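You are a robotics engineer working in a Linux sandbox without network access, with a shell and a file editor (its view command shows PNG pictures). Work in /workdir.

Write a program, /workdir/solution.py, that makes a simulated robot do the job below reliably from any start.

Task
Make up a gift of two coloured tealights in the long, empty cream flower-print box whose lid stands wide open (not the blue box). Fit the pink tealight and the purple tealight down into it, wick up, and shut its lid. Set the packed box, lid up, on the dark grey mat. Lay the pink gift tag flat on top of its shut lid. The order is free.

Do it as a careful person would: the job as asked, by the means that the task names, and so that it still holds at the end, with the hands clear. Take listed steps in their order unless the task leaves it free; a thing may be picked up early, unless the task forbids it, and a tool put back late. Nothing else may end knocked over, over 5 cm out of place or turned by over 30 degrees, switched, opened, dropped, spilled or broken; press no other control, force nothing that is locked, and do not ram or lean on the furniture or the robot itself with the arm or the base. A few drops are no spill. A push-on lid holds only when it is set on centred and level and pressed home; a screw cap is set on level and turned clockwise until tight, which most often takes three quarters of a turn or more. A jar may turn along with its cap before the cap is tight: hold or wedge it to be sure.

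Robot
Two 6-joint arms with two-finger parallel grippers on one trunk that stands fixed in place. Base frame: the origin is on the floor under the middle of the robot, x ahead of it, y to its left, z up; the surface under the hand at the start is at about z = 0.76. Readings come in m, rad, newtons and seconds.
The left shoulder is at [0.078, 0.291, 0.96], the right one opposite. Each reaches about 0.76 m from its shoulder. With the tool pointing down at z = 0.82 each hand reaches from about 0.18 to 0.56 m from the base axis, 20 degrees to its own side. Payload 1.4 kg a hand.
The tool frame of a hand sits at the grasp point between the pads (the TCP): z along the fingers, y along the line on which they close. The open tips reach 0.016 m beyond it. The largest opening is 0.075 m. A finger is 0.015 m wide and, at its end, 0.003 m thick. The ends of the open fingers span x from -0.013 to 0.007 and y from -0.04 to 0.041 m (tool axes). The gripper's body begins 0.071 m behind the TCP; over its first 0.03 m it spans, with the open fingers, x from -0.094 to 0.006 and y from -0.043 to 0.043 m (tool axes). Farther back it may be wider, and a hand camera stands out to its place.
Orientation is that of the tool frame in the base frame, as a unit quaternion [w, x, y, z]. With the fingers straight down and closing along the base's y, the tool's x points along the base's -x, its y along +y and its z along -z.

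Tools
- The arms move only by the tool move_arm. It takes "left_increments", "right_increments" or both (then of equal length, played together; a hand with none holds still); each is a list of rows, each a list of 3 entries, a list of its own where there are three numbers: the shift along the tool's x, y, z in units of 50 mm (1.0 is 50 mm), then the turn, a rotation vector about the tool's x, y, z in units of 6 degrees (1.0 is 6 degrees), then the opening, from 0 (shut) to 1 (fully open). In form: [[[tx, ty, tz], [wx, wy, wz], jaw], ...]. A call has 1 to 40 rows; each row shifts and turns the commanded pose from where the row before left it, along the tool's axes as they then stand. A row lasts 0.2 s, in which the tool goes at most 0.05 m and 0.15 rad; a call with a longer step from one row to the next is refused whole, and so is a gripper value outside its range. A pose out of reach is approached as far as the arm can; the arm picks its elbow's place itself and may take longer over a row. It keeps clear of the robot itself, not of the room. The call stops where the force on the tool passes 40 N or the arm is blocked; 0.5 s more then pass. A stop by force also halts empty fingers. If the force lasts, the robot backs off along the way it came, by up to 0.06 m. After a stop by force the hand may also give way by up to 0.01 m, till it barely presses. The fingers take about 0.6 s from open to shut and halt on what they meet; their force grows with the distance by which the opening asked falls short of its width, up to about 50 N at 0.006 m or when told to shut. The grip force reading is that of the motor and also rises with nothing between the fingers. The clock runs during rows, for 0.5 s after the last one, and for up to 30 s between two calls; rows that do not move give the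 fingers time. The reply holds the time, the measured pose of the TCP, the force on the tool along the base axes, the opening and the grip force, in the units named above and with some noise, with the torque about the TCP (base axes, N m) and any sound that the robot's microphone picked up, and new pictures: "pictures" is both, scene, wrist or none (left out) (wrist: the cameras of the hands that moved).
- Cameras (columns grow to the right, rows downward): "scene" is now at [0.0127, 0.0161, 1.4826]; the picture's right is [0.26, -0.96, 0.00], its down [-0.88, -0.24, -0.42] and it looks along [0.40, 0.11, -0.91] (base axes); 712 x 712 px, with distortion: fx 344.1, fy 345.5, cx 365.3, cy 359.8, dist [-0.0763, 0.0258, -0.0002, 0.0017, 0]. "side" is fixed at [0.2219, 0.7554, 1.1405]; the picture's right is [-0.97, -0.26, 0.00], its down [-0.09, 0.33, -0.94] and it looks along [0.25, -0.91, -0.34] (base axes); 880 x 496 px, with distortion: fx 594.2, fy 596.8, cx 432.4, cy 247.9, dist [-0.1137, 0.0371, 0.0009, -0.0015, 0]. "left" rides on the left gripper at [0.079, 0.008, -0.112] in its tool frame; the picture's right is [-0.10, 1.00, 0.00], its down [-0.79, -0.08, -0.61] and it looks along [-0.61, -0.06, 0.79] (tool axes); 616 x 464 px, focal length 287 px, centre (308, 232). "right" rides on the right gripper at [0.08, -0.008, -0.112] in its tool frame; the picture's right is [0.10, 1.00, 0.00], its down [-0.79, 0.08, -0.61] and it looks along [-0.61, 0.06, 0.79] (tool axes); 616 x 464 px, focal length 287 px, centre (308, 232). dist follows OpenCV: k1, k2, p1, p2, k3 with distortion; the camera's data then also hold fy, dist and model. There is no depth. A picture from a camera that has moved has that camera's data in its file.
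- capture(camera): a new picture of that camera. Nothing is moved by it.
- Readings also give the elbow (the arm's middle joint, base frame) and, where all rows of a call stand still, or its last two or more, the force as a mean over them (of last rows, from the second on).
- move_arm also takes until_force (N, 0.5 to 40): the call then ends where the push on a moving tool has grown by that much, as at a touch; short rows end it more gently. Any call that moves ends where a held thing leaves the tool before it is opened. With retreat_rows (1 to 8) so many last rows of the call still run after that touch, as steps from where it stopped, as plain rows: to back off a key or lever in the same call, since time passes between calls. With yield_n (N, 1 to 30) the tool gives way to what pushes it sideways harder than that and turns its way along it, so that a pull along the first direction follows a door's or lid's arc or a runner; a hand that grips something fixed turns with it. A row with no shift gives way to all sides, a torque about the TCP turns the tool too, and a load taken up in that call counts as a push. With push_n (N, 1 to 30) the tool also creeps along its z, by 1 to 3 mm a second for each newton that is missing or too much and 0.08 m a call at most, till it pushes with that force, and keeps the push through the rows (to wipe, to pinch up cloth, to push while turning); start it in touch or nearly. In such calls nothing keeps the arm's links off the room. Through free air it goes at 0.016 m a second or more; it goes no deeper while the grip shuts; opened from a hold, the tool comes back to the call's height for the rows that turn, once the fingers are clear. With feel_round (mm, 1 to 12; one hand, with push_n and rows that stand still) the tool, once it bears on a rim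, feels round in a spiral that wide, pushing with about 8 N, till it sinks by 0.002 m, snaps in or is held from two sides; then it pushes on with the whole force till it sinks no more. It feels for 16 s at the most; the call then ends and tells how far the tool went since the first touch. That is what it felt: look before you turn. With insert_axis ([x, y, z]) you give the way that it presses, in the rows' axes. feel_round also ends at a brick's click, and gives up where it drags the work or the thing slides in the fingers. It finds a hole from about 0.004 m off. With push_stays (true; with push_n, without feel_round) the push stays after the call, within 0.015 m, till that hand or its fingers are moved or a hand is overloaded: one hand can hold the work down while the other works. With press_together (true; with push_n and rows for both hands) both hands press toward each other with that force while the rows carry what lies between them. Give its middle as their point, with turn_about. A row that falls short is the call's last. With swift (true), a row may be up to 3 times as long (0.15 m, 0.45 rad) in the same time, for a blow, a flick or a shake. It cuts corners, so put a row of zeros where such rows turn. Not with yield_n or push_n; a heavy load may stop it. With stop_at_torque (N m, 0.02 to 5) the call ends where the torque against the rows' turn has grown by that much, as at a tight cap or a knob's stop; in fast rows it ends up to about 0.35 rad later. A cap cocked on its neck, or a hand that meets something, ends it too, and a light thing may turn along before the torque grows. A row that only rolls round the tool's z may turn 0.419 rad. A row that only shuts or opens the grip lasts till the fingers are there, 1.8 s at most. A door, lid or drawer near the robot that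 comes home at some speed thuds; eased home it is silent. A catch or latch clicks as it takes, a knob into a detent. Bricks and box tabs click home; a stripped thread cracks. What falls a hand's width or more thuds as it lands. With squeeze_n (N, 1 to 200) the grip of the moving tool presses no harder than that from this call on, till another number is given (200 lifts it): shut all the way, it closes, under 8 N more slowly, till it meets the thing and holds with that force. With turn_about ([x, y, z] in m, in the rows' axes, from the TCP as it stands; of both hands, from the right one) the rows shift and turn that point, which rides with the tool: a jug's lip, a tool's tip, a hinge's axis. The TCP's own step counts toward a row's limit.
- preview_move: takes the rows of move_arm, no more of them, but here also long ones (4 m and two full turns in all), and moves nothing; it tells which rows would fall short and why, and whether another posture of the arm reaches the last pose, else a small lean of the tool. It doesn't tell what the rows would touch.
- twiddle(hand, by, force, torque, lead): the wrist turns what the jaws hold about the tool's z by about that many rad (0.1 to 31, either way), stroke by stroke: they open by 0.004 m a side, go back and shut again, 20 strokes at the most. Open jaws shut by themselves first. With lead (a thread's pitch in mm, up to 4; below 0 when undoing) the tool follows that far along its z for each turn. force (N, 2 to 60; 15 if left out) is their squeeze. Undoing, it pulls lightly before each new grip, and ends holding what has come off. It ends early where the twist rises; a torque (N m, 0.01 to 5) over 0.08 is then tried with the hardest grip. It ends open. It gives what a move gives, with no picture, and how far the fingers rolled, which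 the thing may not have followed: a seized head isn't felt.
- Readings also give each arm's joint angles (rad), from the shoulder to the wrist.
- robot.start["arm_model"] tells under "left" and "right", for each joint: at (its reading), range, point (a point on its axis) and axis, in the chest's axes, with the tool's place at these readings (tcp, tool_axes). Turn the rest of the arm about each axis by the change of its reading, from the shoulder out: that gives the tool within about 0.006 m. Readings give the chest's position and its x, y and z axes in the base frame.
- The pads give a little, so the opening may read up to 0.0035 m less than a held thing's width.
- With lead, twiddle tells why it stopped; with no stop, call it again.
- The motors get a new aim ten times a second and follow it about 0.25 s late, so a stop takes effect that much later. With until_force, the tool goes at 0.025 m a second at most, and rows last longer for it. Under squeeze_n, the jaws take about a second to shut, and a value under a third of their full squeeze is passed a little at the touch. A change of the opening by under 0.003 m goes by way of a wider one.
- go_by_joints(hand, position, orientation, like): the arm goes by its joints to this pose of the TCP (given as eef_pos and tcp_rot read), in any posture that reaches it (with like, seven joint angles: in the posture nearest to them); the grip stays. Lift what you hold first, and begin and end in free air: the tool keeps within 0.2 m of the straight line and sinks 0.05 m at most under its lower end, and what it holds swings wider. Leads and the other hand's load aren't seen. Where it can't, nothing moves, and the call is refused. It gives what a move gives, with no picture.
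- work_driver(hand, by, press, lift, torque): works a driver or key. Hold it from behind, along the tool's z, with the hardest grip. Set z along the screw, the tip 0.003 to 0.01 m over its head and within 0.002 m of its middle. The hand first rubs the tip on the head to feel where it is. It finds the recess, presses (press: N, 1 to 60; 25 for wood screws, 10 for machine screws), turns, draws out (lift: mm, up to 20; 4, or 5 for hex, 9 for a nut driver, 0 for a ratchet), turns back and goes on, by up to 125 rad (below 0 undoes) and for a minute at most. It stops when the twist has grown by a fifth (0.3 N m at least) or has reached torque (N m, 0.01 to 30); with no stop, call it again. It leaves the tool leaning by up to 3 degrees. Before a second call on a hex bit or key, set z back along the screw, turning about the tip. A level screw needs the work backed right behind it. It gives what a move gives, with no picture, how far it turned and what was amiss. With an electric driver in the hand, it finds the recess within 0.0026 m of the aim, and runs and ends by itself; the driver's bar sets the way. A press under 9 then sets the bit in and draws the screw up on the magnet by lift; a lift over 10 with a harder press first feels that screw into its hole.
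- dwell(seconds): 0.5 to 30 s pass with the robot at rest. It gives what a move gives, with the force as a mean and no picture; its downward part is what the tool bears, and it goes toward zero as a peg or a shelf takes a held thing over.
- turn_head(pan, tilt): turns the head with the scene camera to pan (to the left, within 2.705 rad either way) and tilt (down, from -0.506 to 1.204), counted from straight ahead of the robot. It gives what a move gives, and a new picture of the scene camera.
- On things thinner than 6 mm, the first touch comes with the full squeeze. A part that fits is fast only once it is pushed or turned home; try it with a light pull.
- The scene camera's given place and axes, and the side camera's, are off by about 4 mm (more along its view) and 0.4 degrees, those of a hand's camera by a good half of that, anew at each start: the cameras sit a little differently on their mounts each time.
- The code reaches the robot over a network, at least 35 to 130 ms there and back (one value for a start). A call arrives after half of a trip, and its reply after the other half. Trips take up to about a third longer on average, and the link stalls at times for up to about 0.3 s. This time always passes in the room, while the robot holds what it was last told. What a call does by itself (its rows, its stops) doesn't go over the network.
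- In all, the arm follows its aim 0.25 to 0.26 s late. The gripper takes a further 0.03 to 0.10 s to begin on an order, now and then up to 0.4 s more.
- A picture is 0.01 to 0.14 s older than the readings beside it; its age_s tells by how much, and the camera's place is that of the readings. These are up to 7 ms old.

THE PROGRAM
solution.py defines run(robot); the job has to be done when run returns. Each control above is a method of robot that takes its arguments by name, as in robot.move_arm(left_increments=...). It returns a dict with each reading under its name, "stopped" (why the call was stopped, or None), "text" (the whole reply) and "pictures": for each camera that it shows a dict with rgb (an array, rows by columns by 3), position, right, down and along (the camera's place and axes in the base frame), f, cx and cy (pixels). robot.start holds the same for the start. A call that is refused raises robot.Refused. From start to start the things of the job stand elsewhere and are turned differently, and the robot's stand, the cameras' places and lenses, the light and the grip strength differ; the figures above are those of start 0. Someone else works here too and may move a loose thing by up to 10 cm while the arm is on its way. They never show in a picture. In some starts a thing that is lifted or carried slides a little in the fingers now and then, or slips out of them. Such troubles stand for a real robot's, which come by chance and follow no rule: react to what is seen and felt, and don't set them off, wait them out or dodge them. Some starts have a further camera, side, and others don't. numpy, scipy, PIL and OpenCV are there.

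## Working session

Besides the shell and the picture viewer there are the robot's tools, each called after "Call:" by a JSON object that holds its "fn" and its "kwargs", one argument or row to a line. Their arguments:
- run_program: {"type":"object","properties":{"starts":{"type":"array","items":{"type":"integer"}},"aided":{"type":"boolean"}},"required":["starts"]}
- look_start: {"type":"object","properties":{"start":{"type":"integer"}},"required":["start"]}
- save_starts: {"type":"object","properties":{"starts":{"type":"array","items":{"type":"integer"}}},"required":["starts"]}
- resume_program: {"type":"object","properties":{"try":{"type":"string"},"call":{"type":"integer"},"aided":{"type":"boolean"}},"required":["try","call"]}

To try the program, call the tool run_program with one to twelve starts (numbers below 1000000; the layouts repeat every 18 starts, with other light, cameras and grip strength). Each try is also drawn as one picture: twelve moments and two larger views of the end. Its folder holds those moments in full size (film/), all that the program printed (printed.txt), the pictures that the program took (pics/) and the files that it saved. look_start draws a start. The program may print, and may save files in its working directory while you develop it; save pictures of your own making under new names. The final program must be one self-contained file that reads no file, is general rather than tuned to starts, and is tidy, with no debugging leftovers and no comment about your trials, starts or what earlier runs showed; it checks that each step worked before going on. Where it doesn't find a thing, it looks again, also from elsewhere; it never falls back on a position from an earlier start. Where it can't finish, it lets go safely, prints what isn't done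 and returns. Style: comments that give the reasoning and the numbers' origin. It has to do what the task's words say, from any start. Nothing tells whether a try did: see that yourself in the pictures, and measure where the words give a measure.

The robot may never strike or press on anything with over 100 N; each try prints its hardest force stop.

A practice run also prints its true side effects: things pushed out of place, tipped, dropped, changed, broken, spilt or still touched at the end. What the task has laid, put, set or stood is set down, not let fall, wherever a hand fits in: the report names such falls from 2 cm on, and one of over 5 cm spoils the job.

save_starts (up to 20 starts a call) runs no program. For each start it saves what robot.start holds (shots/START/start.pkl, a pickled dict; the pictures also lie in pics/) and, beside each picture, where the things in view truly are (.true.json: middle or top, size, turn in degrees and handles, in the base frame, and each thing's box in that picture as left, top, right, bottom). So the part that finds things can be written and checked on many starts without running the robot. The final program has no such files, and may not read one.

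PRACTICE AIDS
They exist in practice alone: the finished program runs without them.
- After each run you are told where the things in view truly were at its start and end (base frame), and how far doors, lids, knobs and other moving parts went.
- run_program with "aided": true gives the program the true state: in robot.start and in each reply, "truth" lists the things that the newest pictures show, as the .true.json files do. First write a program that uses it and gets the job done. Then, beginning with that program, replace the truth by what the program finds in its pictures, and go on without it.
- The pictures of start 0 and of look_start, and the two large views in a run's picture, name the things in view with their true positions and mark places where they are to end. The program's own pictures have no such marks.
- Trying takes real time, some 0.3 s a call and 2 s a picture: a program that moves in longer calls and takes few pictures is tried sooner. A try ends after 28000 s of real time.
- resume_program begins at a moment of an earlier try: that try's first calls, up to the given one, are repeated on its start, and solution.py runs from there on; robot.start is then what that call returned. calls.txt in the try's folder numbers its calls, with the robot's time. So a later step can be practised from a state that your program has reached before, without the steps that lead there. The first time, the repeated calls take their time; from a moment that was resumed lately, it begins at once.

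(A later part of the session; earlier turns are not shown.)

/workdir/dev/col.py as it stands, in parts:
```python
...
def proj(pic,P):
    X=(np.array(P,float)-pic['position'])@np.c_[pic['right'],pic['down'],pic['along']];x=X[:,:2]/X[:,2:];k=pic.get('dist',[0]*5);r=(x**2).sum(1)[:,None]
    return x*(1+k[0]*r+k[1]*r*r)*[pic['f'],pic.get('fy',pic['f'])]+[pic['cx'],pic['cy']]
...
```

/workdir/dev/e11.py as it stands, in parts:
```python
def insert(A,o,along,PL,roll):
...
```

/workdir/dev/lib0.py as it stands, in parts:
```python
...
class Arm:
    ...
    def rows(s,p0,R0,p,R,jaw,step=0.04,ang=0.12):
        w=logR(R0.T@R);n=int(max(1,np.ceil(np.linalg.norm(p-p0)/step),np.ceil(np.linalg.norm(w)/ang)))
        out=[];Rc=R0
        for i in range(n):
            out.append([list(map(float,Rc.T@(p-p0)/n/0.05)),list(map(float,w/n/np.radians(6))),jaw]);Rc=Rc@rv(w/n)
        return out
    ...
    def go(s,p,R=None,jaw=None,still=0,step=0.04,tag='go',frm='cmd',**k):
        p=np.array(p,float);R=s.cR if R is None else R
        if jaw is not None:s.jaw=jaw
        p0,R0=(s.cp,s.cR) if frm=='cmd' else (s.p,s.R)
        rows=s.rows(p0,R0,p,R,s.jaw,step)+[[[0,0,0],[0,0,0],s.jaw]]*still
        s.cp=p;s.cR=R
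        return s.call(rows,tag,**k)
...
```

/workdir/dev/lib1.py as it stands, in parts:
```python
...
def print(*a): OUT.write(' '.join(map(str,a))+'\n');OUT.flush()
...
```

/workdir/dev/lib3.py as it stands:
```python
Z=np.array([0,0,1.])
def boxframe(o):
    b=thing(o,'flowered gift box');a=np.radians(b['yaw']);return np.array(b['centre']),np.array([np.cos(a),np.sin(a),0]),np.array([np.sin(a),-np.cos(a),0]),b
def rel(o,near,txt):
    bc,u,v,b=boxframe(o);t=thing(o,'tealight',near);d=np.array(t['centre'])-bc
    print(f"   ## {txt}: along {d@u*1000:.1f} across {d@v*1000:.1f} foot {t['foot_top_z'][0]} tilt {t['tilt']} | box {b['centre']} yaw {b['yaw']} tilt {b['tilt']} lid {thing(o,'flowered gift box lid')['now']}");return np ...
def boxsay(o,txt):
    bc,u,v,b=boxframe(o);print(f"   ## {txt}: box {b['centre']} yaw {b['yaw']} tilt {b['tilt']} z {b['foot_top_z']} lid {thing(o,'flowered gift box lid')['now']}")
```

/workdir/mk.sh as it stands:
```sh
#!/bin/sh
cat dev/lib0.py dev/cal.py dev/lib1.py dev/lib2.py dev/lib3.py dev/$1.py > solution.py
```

```bash
mkdir -p /workdir/src; cd /workdir; cat > src/a_geometry.py <<'EOF'
"""Make up the gift: box on the mat, two tealights in it, lid shut, tag on top.

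The order is free, so the open box goes to the mat first. There the hands can stand nearly
upright for the fine work, and the packed box need not be carried.

The arms' readings are some degrees off. One Kalman filter therefore estimates the arms' errors
together with the places of the things, from the things' edges in every picture. Each step looks
first, acts, and is judged by a new picture; what has slipped or was moved is sought again.

Lengths are in metres and angles in radians. A pose is a 4 x 4 matrix.
"""
import copy
import itertools
import math
from collections import namedtuple

import cv2
import numpy as np

DEG = math.pi / 180
X, Y, Z = np.eye(3)

# Heights and sizes of the things, measured on the desk.
TABLE = 0.760
PAD = 0.005                         # the grid pad's thickness
MAT = (0.125, 0.100, 0.009)
TAG = (0.090, 0.050, 0.001)
BOX = (0.162, 0.040, 0.019)
WALL = 0.001
LID_WIDTH, FLAP = 0.0395, 0.012     # the tuck flap hangs square from the lid's free edge
HINGE = np.array([0, -0.0195, 0.020])   # box axes: x along it, y to its front, z up from its foot
LID_OPEN = 122 * DEG                # "wide open"; its stop is at 135 degrees
LIGHT_RADIUS, LIGHT_HEIGHT = 0.018, 0.015
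WAX_RADIUS = 0.0175
LIGHTS = ("pink", "purple")
THINGS = ("mat", "box", "tag") + LIGHTS

# The arms, from robot.start["arm_model"], in the form that has a closed inverse.
SIDES = {"left": 1, "right": -1}
SHOULDER_OUT, UPPER_ARM, WRIST_LINK = 0.020, 0.264, 0.074
FOREARM, FOREARM_BEND = math.hypot(0.060, 0.245), math.atan2(0.060, 0.245)
WRIST_TO_TCP = np.array([0.044, 0, 0.1663])
JOINT_LOW = np.array([-2.5, -1.536, 0.035, -1.536, -1.535, -2.059])
JOINT_HIGH = np.array([2.5, 2.059, 3.054, 1.536, 1.535, 2.059])
TIP = 0.016                         # the fingertips reach this far beyond the TCP
FULL_OPENING = 0.075


# ---------------------------------------------------------------------------------------------
# Geometry and kinematics
# ---------------------------------------------------------------------------------------------

def pose(shift=(0, 0, 0), turn=(0, 0, 0)):
    """The pose with this position and this rotation vector."""
    result = np.eye(4)
    result[:3, :3] = cv2.Rodrigues(np.array(turn, float))[0]
    result[:3, 3] = shift
    return result


def inverse(frame):
    result = np.eye(4)
    result[:3, :3] = frame[:3, :3].T
    result[:3, 3] = -frame[:3, 3] @ frame[:3, :3]
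    return result


def apply(frame, points):
    return np.asarray(points, float) @ frame[:3, :3].T + frame[:3, 3]


def shifted(frame, shift):
    """The same axes, moved by a shift in the base frame."""
    result = frame.copy()
    result[:3, 3] += shift
    return result


def turn_of(frame):
    return cv2.Rodrigues(np.ascontiguousarray(frame[:3, :3]))[0].ravel()


def yaw_of(frame):
    return math.atan2(frame[1, 0], frame[0, 0])


def tilt_of(frame):
    return math.acos(min(1.0, max(-1.0, frame[2, 2])))


def wrap(angle, period=2 * math.pi):
    return (angle + period / 2) % period - period / 2


def distance(a, b):
    """Between two poses, seen from above."""
    return math.hypot(*(a[:2, 3] - b[:2, 3]))


def hand_pose(tip, yaw, lean):
    """The tool with its fingertips' middle at tip.

    At yaw 0 the jaws close along y and the camera is on the side of -x. With a positive lean
    the fingers point away from the camera's side.
    """
    return pose(tip, Z * yaw) @ pose(turn=Y * (math.pi - lean)) @ pose(-Z * TIP)


def shoulder(side):
    return np.array([0.06, 0.3 * SIDES[side], 0.96])


def forward(side, q):
    """The tool's pose at the joint angles swing, shoulder, elbow, pitch, side tilt and roll."""
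    slopes = np.array([q[1], q[1] + q[2] - FOREARM_BEND, q[1] + q[2] + q[3]])
    links = np.array([UPPER_ARM, FOREARM, WRIST_LINK])
    wrist = pose((SHOULDER_OUT + links @ np.sin(slopes), 0, links @ np.cos(slopes)), Y * slopes[2])
    hand = pose(turn=X * q[4]) @ pose(turn=Z * q[5]) @ pose(WRIST_TO_TCP)
    return pose(shoulder(side), Z * q[0]) @ wrist @ hand


def backward(side, tool):
    """The joint angles for a tool pose, and how much farther the arm could stretch."""
    wrist = apply(tool, -WRIST_TO_TCP) - shoulder(side)
    swing = math.atan2(wrist[1], wrist[0])
    axes = pose(turn=-Z * swing) @ tool
    slope = math.atan2(axes[0, 2], axes[2, 2]) % (2 * math.pi)
    out = math.hypot(wrist[0], wrist[1]) - SHOULDER_OUT - WRIST_LINK * math.sin(slope)
    up = wrist[2] - WRIST_LINK * math.cos(slope)
    span = math.hypot(out, up)
    cosine = (span ** 2 - UPPER_ARM ** 2 - FOREARM ** 2) / (2 * UPPER_ARM * FOREARM)
    bend = math.acos(min(1.0, max(-1.0, cosine)))
    lift = math.atan2(out, up) - math.atan2(FOREARM * math.sin(bend),
                                            UPPER_ARM + FOREARM * math.cos(bend))
    elbow = bend + FOREARM_BEND
    q = np.array([swing, lift, elbow, slope - lift - elbow,
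                  math.asin(min(1.0, max(-1.0, -axes[1, 2]))), math.atan2(axes[1, 0], axes[1, 1])])
    return q, UPPER_ARM + FOREARM - span


def read_pose(reply, side):
    w, *axis = reply[side + "_tcp_rot"]
    size = np.linalg.norm(axis)
    return pose(reply[side + "_eef_pos"], np.array(axis) * 2 * math.atan2(size, w) / max(size, 1e-9))


EOF
cat > src/b_vision.py <<'EOF'
# ---------------------------------------------------------------------------------------------
# What the things look like. A thing's frame is at the middle of its foot.
# ---------------------------------------------------------------------------------------------

def lid_frame(angle):
    """In the box's frame. The lid lies along its own y; its flaps hang along -z."""
    return pose(HINGE, X * angle)


def outline(kind, eye):
    """The straight edges of a thing as (from, to, on_lid).

    eye is the camera in the thing's frame. All but the box's edges run anticlockwise as seen
    from above, so that the thing lies to their left.
    """
    if kind in LIGHTS:
        angles = np.linspace(0, 2 * math.pi, 33)
        # Corners a little outside the circle put each chord's middle on it.
        radius = WAX_RADIUS / math.cos(math.pi / 32)
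        ring = [(radius * math.cos(a), radius * math.sin(a), LIGHT_HEIGHT) for a in angles]
        return [(a, b, False) for a, b in zip(ring, ring[1:])]
    length, width, height = {"mat": MAT, "tag": TAG, "box": (BOX[0] - WALL, BOX[1] - WALL, BOX[2])}[kind]
    corners = np.array([(1, -1, 0), (1, 1, 0), (-1, 1, 0), (-1, -1, 0)]) * (length / 2, width / 2, 0)
    edges = []
    for a, b in zip(corners, np.roll(corners, -1, axis=0)):
        along = (b - a) / np.linalg.norm(b - a)
        side_seen = (eye - a) @ np.cross(along, Z) > 0
        if kind == "mat":                       # dark all over, so only its silhouette shows
            rise = 0 if side_seen else height
            edges.append((a + Z * rise, b + Z * rise, False))
        elif kind == "tag":                     # two of its corners are clipped by 12 mm
            edges.append((a + along * 0.013 + Z * height, b - along * 0.013 + Z * height, False))
        else:
            edges.append((a + Z * height, b + Z * height, False))
            if side_seen:
                out = np.cross(along, Z) * WALL / 2
                edges.append((a + out, b + out, False))
    if kind == "box":
        end = length / 2
        edges += [((-end, LID_WIDTH, 0), (end, LID_WIDTH, 0), True),
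                  ((0.008 - end, LID_WIDTH - WALL, -FLAP), (end - 0.008, LID_WIDTH - WALL, -FLAP), True),
                  ((end, 0, 0), (end, LID_WIDTH, 0), True), ((-end, 0, 0), (-end, LID_WIDTH, 0), True)]
    return edges


def sample_edges(edges, spacing):
    """Points along edges, the edges' directions there, and which points ride on the lid."""
    points, directions, on_lid = [], [], []
    for a, b, moves in edges:
        a, b = np.array(a, float), np.array(b, float)
        length = np.linalg.norm(b - a)
        count = max(1, round(length / spacing))
        points += [a + (b - a) * (i + 0.5) / count for i in range(count)]
        directions += [(b - a) / length] * count
        on_lid += [moves] * count
    return np.array(points), np.array(directions), np.array(on_lid)


def with_lid(points, on_lid, angle):
    return np.where(on_lid[:, None], apply(lid_frame(angle), points), points)


def blocks(kind, lid):
    """A thing as solid blocks (frame, half sizes), for telling what hides what."""
    if kind in LIGHTS:      # three narrow blocks, turned against each other, stand for the disc
        half = (LIGHT_RADIUS, LIGHT_RADIUS / 2, LIGHT_HEIGHT / 2)
        return [(pose(Z * half[2], Z * a * DEG), half) for a in (0, 60, 120)]
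    if kind != "box":
        half = np.array(MAT if kind == "mat" else TAG) / 2
        return [(pose(Z * half[2]), half)]
    a, b, c, thin = (BOX[0] - WALL) / 2, (BOX[1] - WALL) / 2, BOX[2] / 2, 1e-4
    result = [(pose(), (a, b, thin)),
              (lid_frame(lid) @ pose(Y * LID_WIDTH / 2), (a, LID_WIDTH / 2, thin)),
              (lid_frame(lid) @ pose((0, LID_WIDTH - WALL, -FLAP / 2)), (a, thin, FLAP / 2))]
    for sign in (1, -1):
        result += [(pose((0, sign * b, c)), (a, thin, c)), (pose((sign * a, 0, c)), (thin, b, c))]
    return result


def behind(frame, half, eye, points):
    """Which points a block hides from the eye. A point on the block's near face is not hidden."""
    eye, points = apply(inverse(frame), eye), apply(inverse(frame), points)
    rays = points - eye + 1e-12
    crossings = np.stack([(-np.array(half) - eye) / rays, (np.array(half) - eye) / rays])
    enter, leave = crossings.min(axis=0).max(axis=1), crossings.max(axis=0).min(axis=1)
    return (enter < leave) & (enter > 0) & ((1 - enter) * np.linalg.norm(rays, axis=1) > 0.003)


def finger_outline(opening):
    """The silhouette of both fingertips in the tool's frame, as the hand's camera shows it."""
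    edges = []
    for sign in (1, -1):
        corners = [(x, sign * (opening / 2 + y), z) for x, y, z in FINGER_CORNERS][::sign]
        edges += [(a, b, False) for a, b in zip(corners, corners[1:])]
    return edges


FINGER_CORNERS = ((-0.0135, 0, 0.003), (-0.004, 0, 0.0155), (0.006, 0, 0.016), (0.006, 0.002, 0.016),
                  (0.006, 0.007, 0.0))


def ramp(value, zero, one):
    return np.clip((value - zero) / (one - zero), 0, 1)


class View:
    """One picture, with the arm's joint readings and opening if a hand's camera took it."""

    def __init__(self, camera, picture, q=None, opening=None):
        self.camera, self.q, self.opening = camera, q, opening
        self.given = np.eye(4)
        self.given[:3] = np.column_stack([picture[k] for k in ("right", "down", "along", "position")])
        self.focal = np.array([picture["f"], picture.get("fy", picture["f"])])
        self.centre = np.array([picture["cx"], picture["cy"]]) - 0.5    # to pixel middles
        self.lens = picture.get("dist", np.zeros(5))
        self.rgb = cv2.GaussianBlur(np.asarray(picture["rgb"], np.float32), (0, 0), 0.7)
        self.clear = np.ones(self.rgb.shape[:2], np.float32)
        if q is not None:
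            self.hide_gripper()
        self.weigh_colours()

    def hide_gripper(self):
        """The fingers and the body, traced in the hand's picture with a margin of some pixels."""
        half = self.opening / FULL_OPENING
        for sign in (1, -1):
            finger = [(76 * half - 18, 174), (76 * half + 22, 174), (160 * half + 110, 300),
                      (160 * half + 110, 464), (60 * half - 22, 464)]
            cv2.fillPoly(self.clear, [np.int32([(308 + sign * u, v) for u, v in finger])], 0)
        self.clear[310:, 80:540] = 0

    def weigh_colours(self):
        """Log brightness, redness and blueness against the white desk.

        That takes out each camera's exposure and cast. The desk is what is bright, and of that
        the less blue part, since the grid pad is lavender.
        """
        logs = np.log(self.rgb + 6)
        planes = np.dstack([logs.mean(axis=2), logs[..., 0] - logs[..., 1], logs[..., 2] - logs[..., 1]])
        x, y = np.meshgrid(np.arange(0.15, 0.75, 0.008), np.arange(-0.55, 0.55, 0.008))
        pixels = self.project(self.given, np.column_stack([x.ravel(), y.ravel(), x.ravel() * 0 + TABLE]))
        desk = self.pick(planes, pixels)[self.pick(self.clear, pixels) > 0.99]
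        if len(desk) < 50:
            desk = planes[::4, ::4].reshape(-1, 3)
        desk = desk[desk[:, 0] >= np.percentile(desk[:, 0], 55)]
        white = np.median(desk[:, 0]), np.median(desk[:, 1]), np.percentile(desk[:, 2], 35)
        self.bright, self.red, self.blue = np.moveaxis(planes - np.float32(white), 2, 0)

    def project(self, camera_pose, points):
        local = apply(inverse(camera_pose), points)
        flat = local[..., :2] / np.maximum(local[..., 2:], 1e-3)
        x, y = flat[..., 0], flat[..., 1]
        k1, k2, p1, p2, k3 = self.lens
        r2 = np.minimum(x * x + y * y, 4)       # the lens model holds only within the picture
        scale = 1 + r2 * (k1 + r2 * (k2 + r2 * k3)) + 2 * (p1 * y + p2 * x)
        return np.stack([x * scale + p2 * r2, y * scale + p1 * r2], axis=-1) * self.focal + self.centre

    @staticmethod
    def pick(image, pixels):
        """The image's values at these pixels; 0 outside it."""
        grid = np.float32(np.clip(pixels, -9, 9999))
        values = cv2.remap(image, grid.reshape(-1, grid.shape[-2], 2), None, cv2.INTER_LINEAR)
        return values.reshape(grid.shape[:-1] + image.shape[2:])

    def likeness(self, kind):
        """From 0 to 1, how well each pixel has the thing's colour.

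        Measured (bright, red, blue): mat (-0.8, -0.06, 0.05), pink wax (0, 0.14, 0.08), tag
        (0, 0.19, 0.08), purple wax (-0.15, 0.03, 0.16), the box's flap (-0.2, 0.06, -0.07).
        Not wanted: grid pad (0, -0.02, 0.05), peach paper (-0.1, 0.09, -0.07), and the pink ink
        pad, which is far redder. Shade darkens the wax and deepens its colour.
        """
        bright, red, blue = self.bright, self.red, self.blue
        if kind == "mat":
            like = (ramp(bright, -0.4, -0.55) * ramp(bright, -1.6, -1.3) * ramp(blue - red, 0, 0.04)
                    * ramp(red, -0.25, -0.17))
        elif kind == "purple":
            like = ramp(blue, 0.07, 0.11) * ramp(red, -0.04, -0.01) * ramp(blue - red, 0.02, 0.06)
        elif kind == "box":
            like = ramp(red - blue, 0.02, 0.07) * ramp(red - blue, 0.35, 0.25) * ramp(red, -0.03, 0)
        else:
            like = (ramp(red, 0.05, 0.09) * ramp(red, 0.45, 0.35) * ramp(blue, -0.03, 0.01)
                    * ramp(red - blue, -0.03, 0.01))
        return np.float32(like * (1 if kind == "mat" else ramp(bright, -1.3, -1.0)) * self.clear)

    def find_edges(self, kind, pixels, normals, reach):
        """How far along each normal the best edge lies, within reach pixels; NaN if there is none.

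        The normals point into the thing, which is darker, redder or bluer than what is round it.
        The box is seen against all sorts of things, so there any change of colour counts.
        """
        steps = np.arange(-reach - 1, reach + 1.01, 0.25)
        lines = pixels[:, None] + steps[None, :, None] * normals[:, None]
        grey = self.rgb.mean(axis=2)
        image = {"box": self.rgb, "mat": -grey, "fingers": -grey,
                 "purple": self.rgb[..., 2] - self.rgb[..., 1]}.get(kind, self.rgb[..., 0] - self.rgb[..., 1])
        profile = self.pick(np.ascontiguousarray(image), lines)
        slope = profile[:, 4:] - profile[:, :-4]                # grey levels per pixel
        if kind == "box":
            slope = np.sqrt((slope ** 2).mean(axis=2))
        steps = steps[2:-2]
        peak = (slope[:, 1:-1] >= slope[:, :-2]) & (slope[:, 1:-1] > slope[:, 2:])
        steps, slope = steps[1:-1], slope[:, 1:-1] * peak
        best = (slope * (1 - 0.5 * (steps / (reach + 1)) ** 2)).argmax(axis=1)
        least = {"mat": 10, "fingers": 10, "box": 4}.get(kind, 2.5)     # well over the grain
        return np.where(slope[np.arange(len(best)), best] > least, steps[best], np.nan)


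def search(view, camera_pose, kind, centre, reach, foot, lid, count=3):
    """The likeliest places (score, pose) of an upright thing within reach of centre.

    The picture is laid out flat at the heights of the thing's template points; the template is
    then tried at every cell and heading. Coloured things are that colour inside and not round
    about. The box is its long edges, and a flap of plain cream card, which no other box has.
    """
    step, margin = (0.0025 if reach > 0.2 else 0.0015), 0.11
    pad = round(margin / step)
    size = 2 * round(reach / step) + 1
    ticks = (np.arange(size + 2 * pad) - pad - size // 2) * step
    cells = np.dstack(np.meshgrid(centre[0] + ticks, centre[1] + ticks, indexing="ij"))
    like, layers = view.likeness(kind), {}

    def layer(height):
        if height not in layers:
            pixels = view.project(camera_pose, np.dstack([cells, np.full(cells.shape[:2], foot + height)]))
            grey = cv2.GaussianBlur(view.pick(view.bright, pixels), (0, 0), 0.6)
            seen = cv2.erode(view.pick(view.clear, pixels), np.ones((5, 5)))
            layers[height] = view.pick(like, pixels), [g * seen for g in np.gradient(grey)]
        return layers[height]

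    template = []       # point, what counts there (0: colour, 1: edge along x, 2: along y), weight
    if kind == "box":
        end, side, tip = BOX[0] / 2, BOX[1] / 2, apply(lid_frame(lid), Y * LID_WIDTH)
        flap = apply(lid_frame(lid), (0, LID_WIDTH, -FLAP))
        for x in np.linspace(-0.072, 0.072, 10):
            template += [(point + X * x, 1, 0.015) for point in (Y * side + Z * BOX[2], tip, flap)]
            template += [(X * x + HINGE, 1, 0.005), (X * x + (tip + flap) / 2, 0, 0.02)]
        for x in (-end, end):
            template += [((x, y, BOX[2]), 2, 0.03) for y in (-0.01, 0.002, 0.014)]
            template += [(X * x + (tip + flap) / 2, 2, 0.06), (X * x * 1.15 + (tip + flap) / 2, 0, -0.06)]
            template += [(point + X * x * 1.15, 1, -0.03) for point in (Y * side + Z * BOX[2], tip)]
        headings = np.arange(0, 360, 3) * DEG
    elif kind in LIGHTS:
        for a in np.arange(12) * 30 * DEG:
            template += [((r * math.cos(a), r * math.sin(a), LIGHT_HEIGHT), 0, weight / 12)
                         for r, weight in ((0.007, 0.4), (0.0135, 0.6), (0.025, -1.3))]
        headings = [0.0]
    else:
        length, width, height = MAT if kind == "mat" else TAG
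        for grow, weight in ((-0.016, 0.35), (-0.005, 0.65), (0.006, -1.0)):
            corners = np.array([(1, -1), (1, 1), (-1, 1), (-1, -1)]) * (length / 2 + grow, width / 2 + grow)
            corners = np.column_stack([corners, [height] * 4])
            ring = sample_edges([(a, b, False) for a, b in zip(corners, np.roll(corners, -1, axis=0))], 0.02)[0]
            template += [(point, 0, weight / len(ring)) for point in ring]
        headings = np.arange(0, 180, 4) * DEG

    best, best_heading = np.full((size, size), -1, np.float32), np.zeros((size, size))
    for heading in headings:
        cos, sin, maps = math.cos(heading), math.sin(heading), {}
        score = np.zeros((size, size), np.float32)
        for (x, y, z), what, weight in template:
            key = round(z, 3), what
            if key not in maps:
                colour, (gx, gy) = layer(key[0])
                if what:    # a clean edge changes by 0.08 a cell or more across and not along
                    across, along = np.abs(gy * cos - gx * sin), np.abs(gx * cos + gy * sin)
                    colour = np.clip((across - along if what == 1 else along - across) / 0.08, 0, 1)
                maps[key] = colour
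            i, j = pad + round((x * cos - y * sin) / step), pad + round((x * sin + y * cos) / step)
            score += weight * maps[key][i:i + size, j:j + size]
        best_heading[score > best] = heading
        best = np.maximum(best, score)
    found = []
    for _ in range(count):
        i, j = np.unravel_index(best.argmax(), best.shape)
        found.append((float(best[i, j]), pose((*cells[i + pad, j + pad], foot), Z * best_heading[i, j])))
        cv2.circle(best, (int(j), int(i)), round(0.008 / step if kind == "box" else 0.02 / step), -1, -1)
    return found


# ---------------------------------------------------------------------------------------------
# The filter: the arms' errors, the cameras' mounts and the things' poses in one state
# ---------------------------------------------------------------------------------------------

# Spreads before anything is seen. Arm: six joint offsets (the tool is "2 to 6 degrees" off), the
# shoulder's shift and tilt, the sag of three joints under the arm's weight, and a last shift and
# turn for the play in the gears, which holds only near one posture.
ARM_SPREAD = [0.03] * 6 + [0.006] * 3 + [0.015] * 2 + [0.012] * 3 + [0.0008] * 3 + [0.004] * 3
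PLAY = slice(14, 20)
MOUNT_SPREAD = {"scene": [0.004, 0.004, 0.006] + [0.007] * 3,
                "left": [0.002] * 3 + [0.003] * 3, "right": [0.002] * 3 + [0.003] * 3}

Fit = namedtuple("Fit", "world support seen surprise")


class World:
    """What is believed. A thing's state is a small shift and turn from its anchor, and a lid angle."""

    def __init__(self):
        parts = {("arm", side): ARM_SPREAD for side in SIDES}
        parts.update({("mount", camera): spread for camera, spread in MOUNT_SPREAD.items()})
        parts.update({name: [0] * 7 for name in THINGS})
        self.index, start = {}, 0
        for key, spread in parts.items():
            self.index[key] = np.arange(start, start + len(spread))
            start += len(spread)
        self.state = np.zeros(start)
        self.cov = np.diag(np.concatenate(list(parts.values())) ** 2)
        self.anchor = {}        # in the base frame; for a held thing in its holder's tool frame
        self.holder = {}
        self.last_q = {}

    def fork(self):
        return copy.deepcopy(self)

    def part(self, key):
        return self.state[self.index[key]]

    # ----- arms and cameras

    def joint_errors(self, side, q):
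        """Offsets, and sag in proportion to each joint's lever (0.3 m counts as one)."""
        errors = self.part(("arm", side))
        hand = 0.17 * math.sin(q[1] + q[2] + q[3])
        forearm = hand + FOREARM * math.sin(q[1] + q[2] - FOREARM_BEND)
        levers = np.array([forearm + UPPER_ARM * math.sin(q[1]) - 0.35, forearm - 0.2, hand]) / 0.3
        return errors[:6] + np.concatenate([[0], errors[11:14] * levers, [0, 0]])

    def shoulder_error(self, side):
        errors = self.part(("arm", side))
        return pose(shoulder(side) + errors[6:9], (*errors[9:11], 0)) @ pose(-shoulder(side))

    def play(self, side):
        errors = self.part(("arm", side))[PLAY]
        return pose(errors[:3], errors[3:])

    def tool(self, side, q):
        """Where the tool truly is at these readings."""
        return self.shoulder_error(side) @ forward(side, q + self.joint_errors(side, q)) @ self.play(side)

    def readings(self, side, tool):
        """The readings at which the tool truly has this pose, and the reach to spare."""
        q, spare = backward(side, inverse(self.shoulder_error(side)) @ tool @ inverse(self.play(side)))
        return q - self.joint_errors(side, q), spare

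    def camera(self, view):
        errors = self.part(("mount", view.camera))
        frame = view.given
        if view.q is not None:
            frame = self.tool(view.camera, view.q) @ inverse(forward(view.camera, view.q)) @ frame
        return frame @ pose(errors[:3], errors[3:])

    def note_posture(self, side, q):
        """The play is forgotten as the joints move on: most of it within half a radian."""
        keep = math.exp(-np.linalg.norm(q - self.last_q.get(side, q)) / 0.4)
        index = self.index["arm", side][PLAY]
        self.state[index] *= keep
        self.cov[index] *= keep
        self.cov[:, index] *= keep
        self.cov[index, index] += (1 - keep ** 2) * np.array(ARM_SPREAD[PLAY]) ** 2
        self.last_q[side] = q

    # ----- things

    def put(self, name, frame, spread, lid=None, holder=None):
        """Believe a thing to be at frame, give or take spread (shift, turn and lid, in its axes)."""
        index = self.index[name]
        self.state[index] = [0] * 6 + [self.lid if lid is None else lid]
        self.cov[index], self.cov[:, index] = 0, 0
        self.cov[index, index] = np.array(spread) ** 2
        self.anchor[name] = frame
        self.holder[name] = holder

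    def forget(self, name):
        self.anchor.pop(name, None)
        self.holder.pop(name, None)

    @property
    def lid(self):
        return self.part("box")[6]

    def hold(self, name):
        """A thing's pose in the frame of its anchor's parent: the base, or the tool that holds it."""
        state = self.part(name)
        return self.anchor[name] @ pose(state[:3], state[3:6])

    def thing(self, name):
        side = self.holder[name]
        return self.hold(name) if side is None else self.tool(side, self.last_q[side]) @ self.hold(name)

    def hidden(self, view, points, name):
        """Which of these points of one thing lie outside the picture or behind something."""
        camera = self.camera(view)
        result = view.pick(view.clear, view.project(camera, points)) < 0.99
        for other in self.anchor:
            if other != name or name == "box":
                for frame, half in blocks(other, self.lid):
                    grown = np.array(half) + (0 if other == name else (0.002, 0.002, 0))
                    result |= behind(self.thing(other) @ frame, grown, camera[:3, 3], points)
        return result

    def fit(self, view, name, reaches, start=None):
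        """Pull a copy of the belief onto a thing's edges (an iterated Kalman update).

        reaches are the ever shorter distances, in pixels, within which edges are sought. start
        is another pose of the thing to begin from. The result tells the share of the expected
        edge points that were found, how many those were, and how far the belief had to bend
        (squared, in standard deviations).
        """
        world = self.fork()
        active = [self.index["mount", view.camera]]
        if name != "fingers":
            active.append(self.index[name])
            if view.q is not None and self.holder[name] is None:
                active.append(self.index["arm", view.camera])
        active = np.concatenate(active)
        active = active[self.cov[active, active] > 0]
        if start is not None:
            offset = inverse(self.anchor[name]) @ start
            world.state[self.index[name][:6]] = *offset[:3, 3], *turn_of(offset)

        def frame():
            return world.tool(view.camera, view.q) if name == "fingers" else world.thing(name)

        def pixels(points, on_lid):
            return view.project(world.camera(view), apply(frame(), with_lid(points, on_lid, world.lid)))

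        if name == "fingers":
            points, directions, on_lid = sample_edges(finger_outline(view.opening), 0.0015)
        else:
            eye = apply(inverse(frame()), world.camera(view)[:3, 3])
            points, directions, on_lid = sample_edges(outline(name, eye), 0.004)
            seen = ~world.hidden(view, apply(frame(), with_lid(points, on_lid, world.lid)), name)
            points, directions, on_lid = points[seen], directions[seen], on_lid[seen]
        if len(points) < 10:
            return Fit(self, 0.0, len(points), 0.0)
        # Neighbouring points share their errors: all of them together count as some eight
        # measurements of 0.35 pixels each.
        variance = 0.35 ** 2 * len(points) / 8
        prior = self.cov[np.ix_(active, active)]
        for reach in reaches:
            here = pixels(points, on_lid)
            tangents = pixels(points + directions * 1e-4, on_lid) - here
            normals = tangents[:, ::-1] * (1, -1) / np.linalg.norm(tangents, axis=1)[:, None]
            gaps = view.find_edges(name, here, normals, reach)
            found = np.isfinite(gaps)
            targets = here + normals * np.nan_to_num(gaps)[:, None]
            slopes = np.zeros((len(points), len(active)))
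            for column, k in enumerate(active):
                world.state[k] += 1e-4
                slopes[:, column] = ((pixels(points, on_lid) - here) * normals).sum(axis=1) / 1e-4
                world.state[k] -= 1e-4
            aims = np.nan_to_num(gaps) + slopes @ (world.state - self.state)[active]
            misses = np.nan_to_num(gaps)
            for scale in (reach, reach / 2, reach / 3):     # stray edges lose their weight
                weights = found / variance / (1 + (misses / max(scale, 0.8)) ** 2) ** 2
                information = slopes.T @ (slopes * weights[:, None])
                system = np.eye(len(active)) + information @ prior
                pull = np.linalg.solve(system, slopes.T @ (weights * aims))
                misses = aims - slopes @ prior @ pull
            world.state = self.state + self.cov[:, active] @ pull
        world.cov = self.cov - self.cov[:, active] @ np.linalg.solve(system, information) @ self.cov[active]
        world.cov = (world.cov + world.cov.T) / 2
        misses = ((targets - pixels(points, on_lid)) * normals).sum(axis=1)
        return Fit(world, float(np.mean(found & (np.abs(misses) < 1.3))), len(points), pull @ prior @ pull)


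EOF
cat > dev/off.py <<'EOF'
import pickle,sys,glob,json,time
exec(open('/workdir/src/a_geometry.py').read());exec(open('/workdir/src/b_vision.py').read())
np.set_printoptions(precision=1,suppress=True,linewidth=200)
sys.path.insert(0,'/workdir/dev');from layouts import LAY
def truths(T):
    R={}
    for t in T:
        if 'centre' not in t or 'foot_top_z' not in t: continue
        n={'piercing mat':'mat','flowered gift box':'box'}.get(t['name'])
        if t['name']=='tealight': n='pink' if t['foot_top_z'][0]>0.763 else 'purple'
        if t['name']=='chipboard tag' and t['centre'][1]<0.15: n='tag'
        if n: R[n]=pose((*t['centre'][:2],t['foot_top_z'][0]),Z*(t['yaw']+(180 if n=='box' else 0))*DEG)
    return R
def view_of(o,c):
    return View(c,o['pictures'][c]) if c=='scene' else View(c,o['pictures'][c],backward(c,read_pose(o,c))[0],o[c+'_grip_width'])
EOF
cat > dev/t1.py <<'EOF'
exec(open('/workdir/dev/off.py').read())
pics=[(s,[o for t,o in pickle.load(open(f'runs/015_start{s}/log.pkl','rb')) if t=='scene'][0]) for s in (1,4,8,9,15,16)]
pics+=[(s,pickle.load(open(f'shots/{s}/start.pkl','rb'))) for s in range(18)]
for s,o in pics:
    v=view_of(o,'scene');T=truths(LAY[s]);line=f'{s:2d}';t0=time.time()
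    for k in THINGS:
        F=search(v,v.given,k,(0.45,0.05),0.52,TABLE+(0.003 if k in('box','pink') else 0),LID_OPEN,count=12 if k=='box' else 3)
        good=[f for f in F if distance(f[1],T[k])<0.02 and (k!='box' or abs(wrap(yaw_of(f[1])-yaw_of(T[k])))<0.2)];bad=[f for f in F if distance(f[1],T[k])>0.06]
        flip=[f for f in F if k=='box' and distance(f[1],T[k])<0.06 and abs(wrap(yaw_of(f[1])-yaw_of(T[k])))>2]
        line+=f" | {k} {good[0][0] if good else 0:.2f}/{bad[0][0] if bad else 0:.2f} {distance(good[0][1],T[k])*1000 if good else -1:2.0f}"+(f' flip {flip[0][0] if flip else 0:.2f}' if k=='box' else '')
    print(line,f'{time.time()-t0:.1f}s')
EOF
python3 dev/t1.py
```

```text
 1 | mat 1.00/0.00  9 | box 0.77/0.74  3 flip 0.00 | tag 1.00/0.74  7 | pink 0.99/0.60  2 | purple 0.99/0.62  6 1.2s
 4 | mat 1.00/0.00  6 | box 0.83/0.69 10 flip 0.00 | tag 1.00/0.71  8 | pink 0.99/0.57  9 | purple 1.00/0.60 11 1.2s
 8 | mat 0.62/0.48  4 | box 0.83/0.68  2 flip 0.00 | tag 1.00/0.70  2 | pink 0.98/0.60  4 | purple 1.00/0.66  2 1.2s
 9 | mat 1.00/0.00  7 | box 0.77/0.75  8 flip 0.00 | tag 1.00/0.69  7 | pink 0.97/0.43  6 | purple 0.99/0.58  6 1.2s
15 | mat 1.00/0.00  8 | box 0.79/0.70 11 flip 0.00 | tag 1.00/0.71  5 | pink 0.97/0.53  5 | purple 0.98/0.60 13 1.2s
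16 | mat 0.77/0.00 10 | box 0.84/0.73 10 flip 0.00 | tag 1.00/0.72 10 | pink 0.99/0.44 12 | purple 1.00/0.56 10 1.2s
 0 | mat 1.00/0.00  5 | box 0.79/0.72  0 flip 0.00 | tag 1.00/0.71  3 | pink 0.98/0.62  3 | purple 0.00/0.71 -1 1.2s
 1 | mat 1.00/0.00  6 | box 0.74/0.69  1 flip 0.00 | tag 1.00/0.74  6 | pink 1.00/0.63  3 | purple 0.58/0.66  8 1.2s
 2 | mat 1.00/0.53  2 | box 0.79/0.73  4 flip 0.00 | tag 1.00/0.70  3 | pink 0.93/0.54  5 | purple 0.70/0.65  4 1.3s
 3 | mat 0.81/0.54  5 | box 0.80/0.59  4 flip 0.00 | tag 1.00/0.75  5 | pink 0.98/0.51  4 | purple 0.00/0.57 -1 1.3s
 4 | mat 1.00/0.00  9 | box 0.76/0.71 13 flip 0.00 | tag 1.00/0.75  8 | pink 0.98/0.60  9 | purple 0.00/0.62 -1 1.2s
 5 | mat 1.00/0.00  8 | box 0.71/0.67  9 flip 0.00 | tag 1.00/0.73  8 | pink 0.98/0.50  6 | purple 0.00/0.36 -1 1.2s
 6 | mat 1.00/0.00  0 | box 0.74/0.72  5 flip 0.00 | tag 1.00/0.70  5 | pink 0.98/0.50  7 | purple 0.00/0.67 -1 1.2s
 7 | mat 0.99/0.00  7 | box 0.56/0.75 16 flip 0.00 | tag 1.00/0.72  7 | pink 0.93/0.57  6 | purple 0.00/0.60 -1 1.2s
 8 | mat 0.70/0.55  1 | box 0.81/0.69  4 flip 0.00 | tag 0.79/0.72  2 | pink 1.00/0.56  4 | purple 1.00/0.71  1 1.2s
 9 | mat 1.00/0.00  7 | box 0.65/0.73 20 flip 0.00 | tag 1.00/0.69  5 | pink 0.89/0.45  6 | purple 0.70/0.22  5 1.2s
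10 | mat 1.00/0.00 10 | box 0.81/0.67  8 flip 0.00 | tag 1.00/0.72  6 | pink 0.98/0.55  5 | purple 0.00/0.62 -1 1.1s
11 | mat 1.00/0.00  4 | box 0.81/0.72  6 flip 0.00 | tag 1.00/0.73  6 | pink 0.98/0.58  3 | purple 0.99/0.57  4 1.1s
12 | mat 1.00/0.00  5 | box 0.71/0.70  6 flip 0.00 | tag 1.00/0.68  5 | pink 0.92/0.44  5 | purple 0.00/0.58 -1 1.1s
13 | mat 1.00/0.00  5 | box 0.74/0.62  8 flip 0.00 | tag 1.00/0.65  7 | pink 0.98/0.45  9 | purple 0.00/0.22 -1 1.1s
14 | mat 1.00/0.00  7 | box 0.77/0.73  8 flip 0.00 | tag 1.00/0.70  6 | pink 0.97/0.62  7 | purple 0.62/0.65 14 1.1s
15 | mat 1.00/0.00  8 | box 0.73/0.69  8 flip 0.00 | tag 1.00/0.69  5 | pink 0.97/0.58  3 | purple 0.00/0.61 -1 1.1s
16 | mat 0.77/0.50 10 | box 0.84/0.71  8 flip 0.00 | tag 1.00/0.73 10 | pink 1.00/0.46 10 | purple 0.98/0.59 10 1.1s
17 | mat 1.00/0.55  3 | box 0.75/0.69  5 flip 0.00 | tag 1.00/0.65  7 | pink 0.69/0.42  8 | purple 0.00/0.52 -1 1.1s
```

```bash
cd /workdir; cat > dev/t2.py <<'EOF'
exec(open('/workdir/dev/off.py').read())
ims=[]
for s in (1,9,16):
    o=[o for t,o in pickle.load(open(f'runs/015_start{s}/log.pkl','rb')) if t=='scene'][0];v=view_of(o,'scene');im=o['pictures']['scene']['rgb'][:,:,::-1].copy()
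    for k,c in (('box',(0,0,255)),('tag',(255,0,0)),('pink',(0,160,0))):
        for sc,p in search(v,v.given,k,(0.45,0.05),0.52,TABLE+0.003,LID_OPEN,count=14 if k=='box' else 2):
            u=v.project(v.given,p[None,:3,3])[0].astype(int);cv2.circle(im,tuple(map(int,u)),2,c,-1);cv2.putText(im,f'{sc:.2f}'[1:],tuple(map(int,u)),0,0.35,c)
    ims.append(im[150:520,150:640])
cv2.imwrite('v/a.png',np.hstack(ims))
EOF
python3 dev/t2.py
```

```text
(no output)
```

View /workdir/v/a.png

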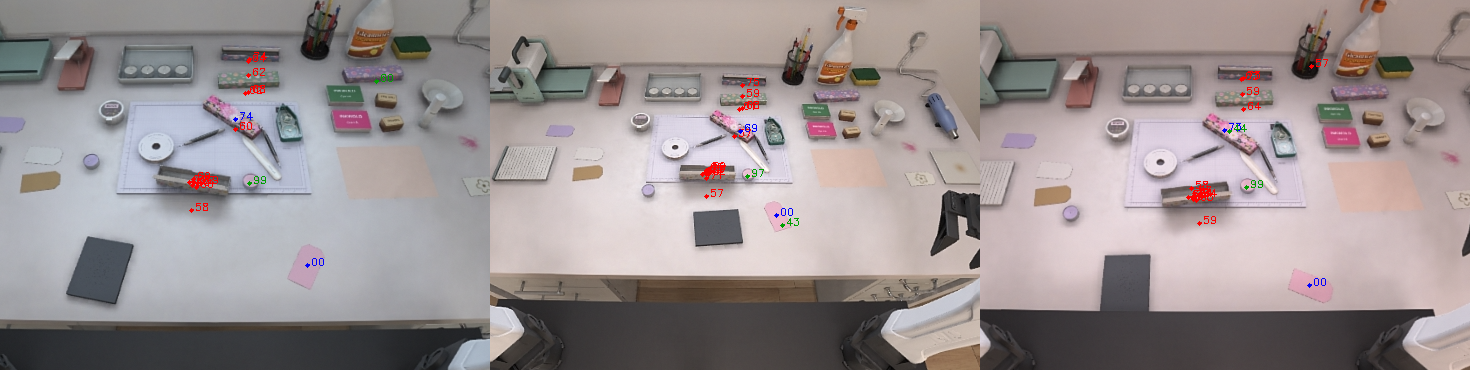

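```bash
cd /workdir; cat > dev/t3.py <<'EOF'
exec(open('/workdir/dev/off.py').read())
np.set_printoptions(precision=2)
ims=[]
for s in (1,4,8,9,15,16):
    o=[o for t,o in pickle.load(open(f'runs/015_start{s}/log.pkl','rb')) if t=='scene'][0];v=view_of(o,'scene');T=truths(LAY[s])['box']
    F=search(v,v.given,'box',(0.45,0.05),0.52,TABLE+0.003,LID_OPEN,count=40);row=[]
    a=[f for f in F if distance(f[1],T)<0.03][0];b=[f for f in F if distance(f[1],T)>0.1][0]
    for sc,p in (a,b):
        xs=np.linspace(-.065,.065,20)[:,None]*X;out=[]
        for P in (apply(lid_frame(LID_OPEN),(0,LID_WIDTH,-FLAP/2)),np.array([0,0.019,0.01]),np.array([0,-0.02,0.009])):
            u=v.project(v.given,apply(p,xs+P));out.append(np.array([v.pick(c,u).mean() for c in (v.bright,v.red,v.blue)]))
        print(s,round(sc,2),p[:2,3],*out)
        u=v.project(v.given,p[None,:3,3])[0].astype(int);row.append(cv2.resize(o['pictures']['scene']['rgb'][u[1]-20:u[1]+25,u[0]-45:u[0]+45,::-1],None,fx=3.5,fy=3.5,interpolation=cv2.INTER_CUBIC))
    ims.append(np.hstack(row))
cv2.imwrite('v/a.png',np.vstack([np.hstack(ims[k:k+2]) for k in (0,2,4)]))
EOF
python3 dev/t3.py
```

```text
1 0.77 [0.51 0.05] [-0.16  0.03 -0.04] [-0.8   0.04 -0.05] [-0.71  0.06 -0.06]
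1 0.74 [ 0.93 -0.1 ] [-1.03  0.05 -0.06] [-1.13  0.03 -0.03] [-0.57  0.02  0.01]
4 0.83 [0.49 0.07] [-0.16  0.03 -0.04] [-0.79  0.04 -0.04] [-0.73  0.08 -0.06]
4 0.69 [ 0.88 -0.09] [-1.18  0.04 -0.03] [-1.17  0.02 -0.01] [-0.55  0.02  0.01]
8 0.83 [0.38 0.31] [-0.13  0.03 -0.04] [-0.79  0.06 -0.06] [-0.67  0.08 -0.07]
8 0.68 [0.54 0.34] [-0.84  0.16 -0.  ] [-0.21  0.15  0.08] [-0.11 -0.02  0.07]
9 0.77 [ 0.56 -0.  ] [-0.2   0.03 -0.04] [-0.78  0.03 -0.04] [-0.68  0.06 -0.04]
9 0.75 [ 0.97 -0.14] [-1.1   0.06 -0.04] [-0.96  0.03  0.01] [-0.46  0.02  0.01]
15 0.79 [0.5  0.05] [-0.18  0.03 -0.04] [-0.79  0.04 -0.03] [-0.73  0.06 -0.04]
15 0.7 [ 0.91 -0.1 ] [-1.21  0.04 -0.02] [-1.16  0.03  0.02] [-0.48  0.02  0.01]
16 0.84 [ 0.47 -0.  ] [-0.16  0.03 -0.05] [-0.82  0.04 -0.04] [-0.71  0.07 -0.04]
16 0.73 [ 0.89 -0.15] [-1.02  0.06 -0.05] [-1.06  0.05 -0.03] [-0.53  0.02  0.01]
```

View /workdir/v/a.png

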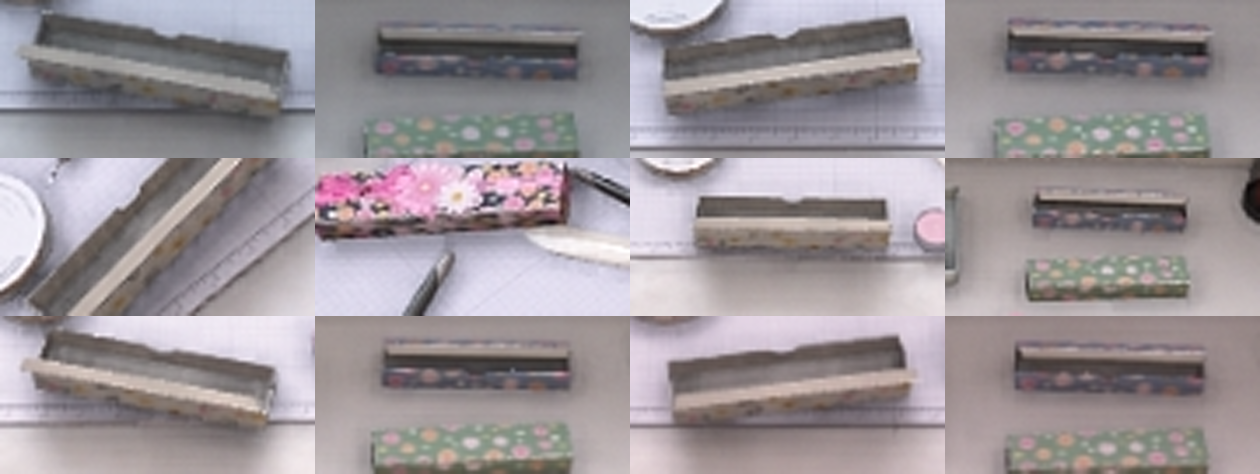

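```bash
cd /workdir; cat > dev/e15.py <<'EOF'
def run(robot):
    L=Arm(robot,'left');R=Arm(robot,'right');R.go([0.22,-0.5,0.96],tool(-20,0));L.go([0.36,0.1,0.9],tool(0,0))
    for yaw,lean,roll,z in ((0,0,0,0.79),(0,20,0,0.79),(0,35,0,0.79),(-90,0,0,0.79),(-90,20,0,0.79),(-90,20,28,0.79),(-90,20,-28,0.79),(-45,20,0,0.79),(0,0,0,0.86),(0,20,0,0.86),(-140,10,0,0.79)):
        Rt=tool(yaw,lean,roll);a=np.array([0.36,0.1,z]);rows=L.rows(L.cp,L.cR,a,Rt,1.0,1.0,3.0)
        rows+=L.rows(a,Rt,a-[0.24,0,0],Rt,1.0,0.01001)
        o=robot.preview_move(left_increments=rows);print(yaw,lean,roll,z,len(rows),o['text'][:330])
EOF
./mk.sh e15; python3 - <<'EOF'
exec(open('/workdir/dev/off.py').read())
np.set_printoptions(precision=3)
for s in (1,9,16):
    o=[o for t,o in pickle.load(open(f'runs/015_start{s}/log.pkl','rb')) if t=='scene'][0];v=view_of(o,'scene')
    xs=np.arange(0.25,0.05,-0.001)
    for z in (0.9,0.92):
        g=v.pick(v.bright,v.project(v.given,np.c_[xs,0*xs-0.1,0*xs+z]));print(s,z,v.given[:3,3],xs[np.argmax(np.convolve(g<-1.1,np.ones(25),'valid')>24)])
EOF
```

```text
1 0.9 [ 0.021 -0.     1.488] 0.1469999999999999
1 0.92 [ 0.021 -0.     1.488] 0.1469999999999999
9 0.9 [ 0.021 -0.     1.488] 0.25
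9 0.92 [ 0.021 -0.     1.488] 0.25
16 0.9 [ 0.021 -0.     1.488] 0.25
16 0.92 [ 0.021 -0.     1.488] 0.25
```

Call:
{"fn": "run_program", "kwargs": {
  "starts": [0],
  "aided": true
}}

```text
start 0: the program ran to its end; ended at 4 s after 13 calls; force stops 0; side effects: none; picture: runs/016_start0/film.png
truly, at the start (base frame, m): tealight middle [0.5, -0.063, 0.772], turned -110.0 degrees; flowered gift box top [0.485, 0.055, 0.766], turned 99.0 degrees; tealight middle [0.516, 0.274, 0.767], turned -159.0 degrees; flowered gift box lid middle [0.455, 0.05, 0.805], turned to 120.2 degrees (shut 0.0, open 135.0); flowered gift box middle [0.485, 0.055, 0.774], turned 99.0 degrees; piercing mat top [0.312, 0.18, 0.769], turned 148.0 degrees; chipboard tag middle [0.333, -0.18, 0.761], turned 6.0 degrees; piercing mat middle [0.312, 0.18, 0.764], turned 152.0 degrees; peach paper sheet middle [0.495, -0.4, 0.76], its own corners [[0.417, -0.298, 0.761], [0.425, -0.508, 0.76], [0.573, -0.502, 0.76], [0.565, -0.293, 0.76]], 100% lying open; powdered tag middle [0.455, -0.625, 0.761], turned -85.0 degrees; ribbon middle [0.55, 0.137, 0.771], its own corners [[0.52, 0.152, 0.776], [0.52, 0.152, 0.767], [0.531, 0.107, 0.767], [0.53, 0.107, 0.776]], 13% lying open; peach ribbon spool middle [0.552, 0.137, 0.771], turned -90.0 degrees; chipboard tag middle [0.465, 0.4, 0.761], turned -82.0 degrees; grid pad middle [0.57, 0.002, 0.762], turned -90.0 degrees; paper piercer middle [0.582, 0.034, 0.77], turned -64.0 degrees; rubber stamp middle [0.63, -0.44, 0.773], turned -80.0 degrees
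truly, at the end (base frame, m): tealight middle [0.5, -0.063, 0.772], turned -110.0 degrees; flowered gift box top [0.485, 0.055, 0.766], turned 99.0 degrees; tealight middle [0.516, 0.274, 0.767], turned -159.0 degrees; flowered gift box lid middle [0.455, 0.05, 0.805], turned to 120.2 degrees (shut 0.0, open 135.0); flowered gift box middle [0.485, 0.055, 0.774], turned 99.0 degrees; piercing mat top [0.312, 0.18, 0.769], turned 148.0 degrees; chipboard tag middle [0.333, -0.18, 0.761], turned 6.0 degrees; piercing mat middle [0.312, 0.18, 0.764], turned 152.0 degrees; ribbon middle [0.55, 0.137, 0.771], its own corners [[0.52, 0.152, 0.776], [0.52, 0.152, 0.767], [0.531, 0.107, 0.767], [0.53, 0.107, 0.776]], 13% lying open; peach ribbon spool middle [0.552, 0.137, 0.771], turned -90.0 degrees; grid pad middle [0.57, 0.002, 0.762], turned -90.0 degrees; paper piercer middle [0.582, 0.034, 0.77], turned -64.0 degrees; bone folder middle [0.529, -0.107, 0.768], turned -148.0 degrees; powdered tag middle [0.455, -0.625, 0.761], turned -85.0 degrees; ball stylus middle [0.559, -0.132, 0.77], turned -164.0 degrees; chipboard tag middle [0.465, 0.4, 0.761], turned -82.0 degrees
truly, parts that move: flowered gift box lid turns from 0 (shut) to 135 (open) degrees: 120.2 at the start, 120.2 to 120.2 on the way, 120.2 at the end
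```

```bash
cd /workdir; d=$(ls -d runs/* | tail -1); tail -n +3 $d/out.txt | cut -c1-300
```

```text
0 0 0 0.79 25 left hand would fall short: row 21, 22, 23, 24, 25 (row 21: the arm would meet the robot's body; short by 0.01 m and 0.0 rad; no clear posture reaches the last pose from here)
0 20 0 0.79 25 left hand would fall short: row 9, 10, 11, 12, 13, 14, 15, 16, 17, 18, 19, 20, 21, 22, 23, 24, 25 (row 9: the arm would meet the robot's body; short by 0.004 m and 0.0 rad; no clear posture reaches the last pose from here)
0 35 0 0.79 25 left hand would fall short: row 6, 7, 8, 9, 10, 11, 12, 13, 14, 15, 16, 17, 18, 19, 20, 21, 22, 23, 24, 25 (row 6: the arm would meet the robot's body; short by 0.009 m and 0.0 rad; no clear posture reaches the last pose from here)
-90 0 0 0.79 25 left hand would fall short: row 15, 16, 17, 18, 19, 20, 21, 22, 23, 24, 25 (row 15: the arm would meet the robot's body; short by 0.008 m and 0.0 rad; no clear posture reaches the last pose from here)
-90 20 0 0.79 25 left hand would fall short: row 15, 16, 17, 18, 19, 20, 21, 22, 23, 24, 25 (row 15: the arm would meet the robot's body; short by 0.008 m and 0.0 rad; no clear posture reaches the last pose from here)
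-90 20 28 0.79 25 left hand would fall short: row 17, 18, 19, 20, 21, 22, 23, 24, 25 (row 17: the arm would meet the robot's body; short by 0.008 m and 0.0 rad; no clear posture reaches the last pose from here)
-90 20 -28 0.79 25 left hand would fall short: row 13, 14, 15, 16, 17, 18, 19, 20, 21, 22, 23, 24, 25 (row 13: the arm would meet the robot's body; short by 0.012 m and 0.0 rad; no clear posture reaches the last pose from here)
-45 20 0 0.79 25 left hand would fall short: row 15, 16, 17, 18, 19, 20, 21, 22, 23, 24, 25 (row 15: the arm would meet the robot's body; short by 0.008 m and 0.0 rad; no clear posture reaches the last pose from here)
0 0 0 0.86 25 left hand would fall short: row 21, 22, 23, 24, 25 (row 21: the arm would meet the robot's body; short by 0.011 m and 0.0 rad; no clear posture reaches the last pose from here)
0 20 0 0.86 25 left hand would fall short: row 21, 22, 23, 24, 25 (row 21: the arm would meet the robot's body; short by 0.009 m and 0.0 rad; no clear posture reaches the last pose from here)
-140 10 0 0.79 25 left hand would fall short: row 11, 12, 13, 14, 15, 16, 17, 18, 19, 20, 21, 22, 23, 24, 25 (row 11: the arm would meet the robot's body; short by 0.003 m and 0.0 rad; no clear posture reaches the last pose from here)
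```

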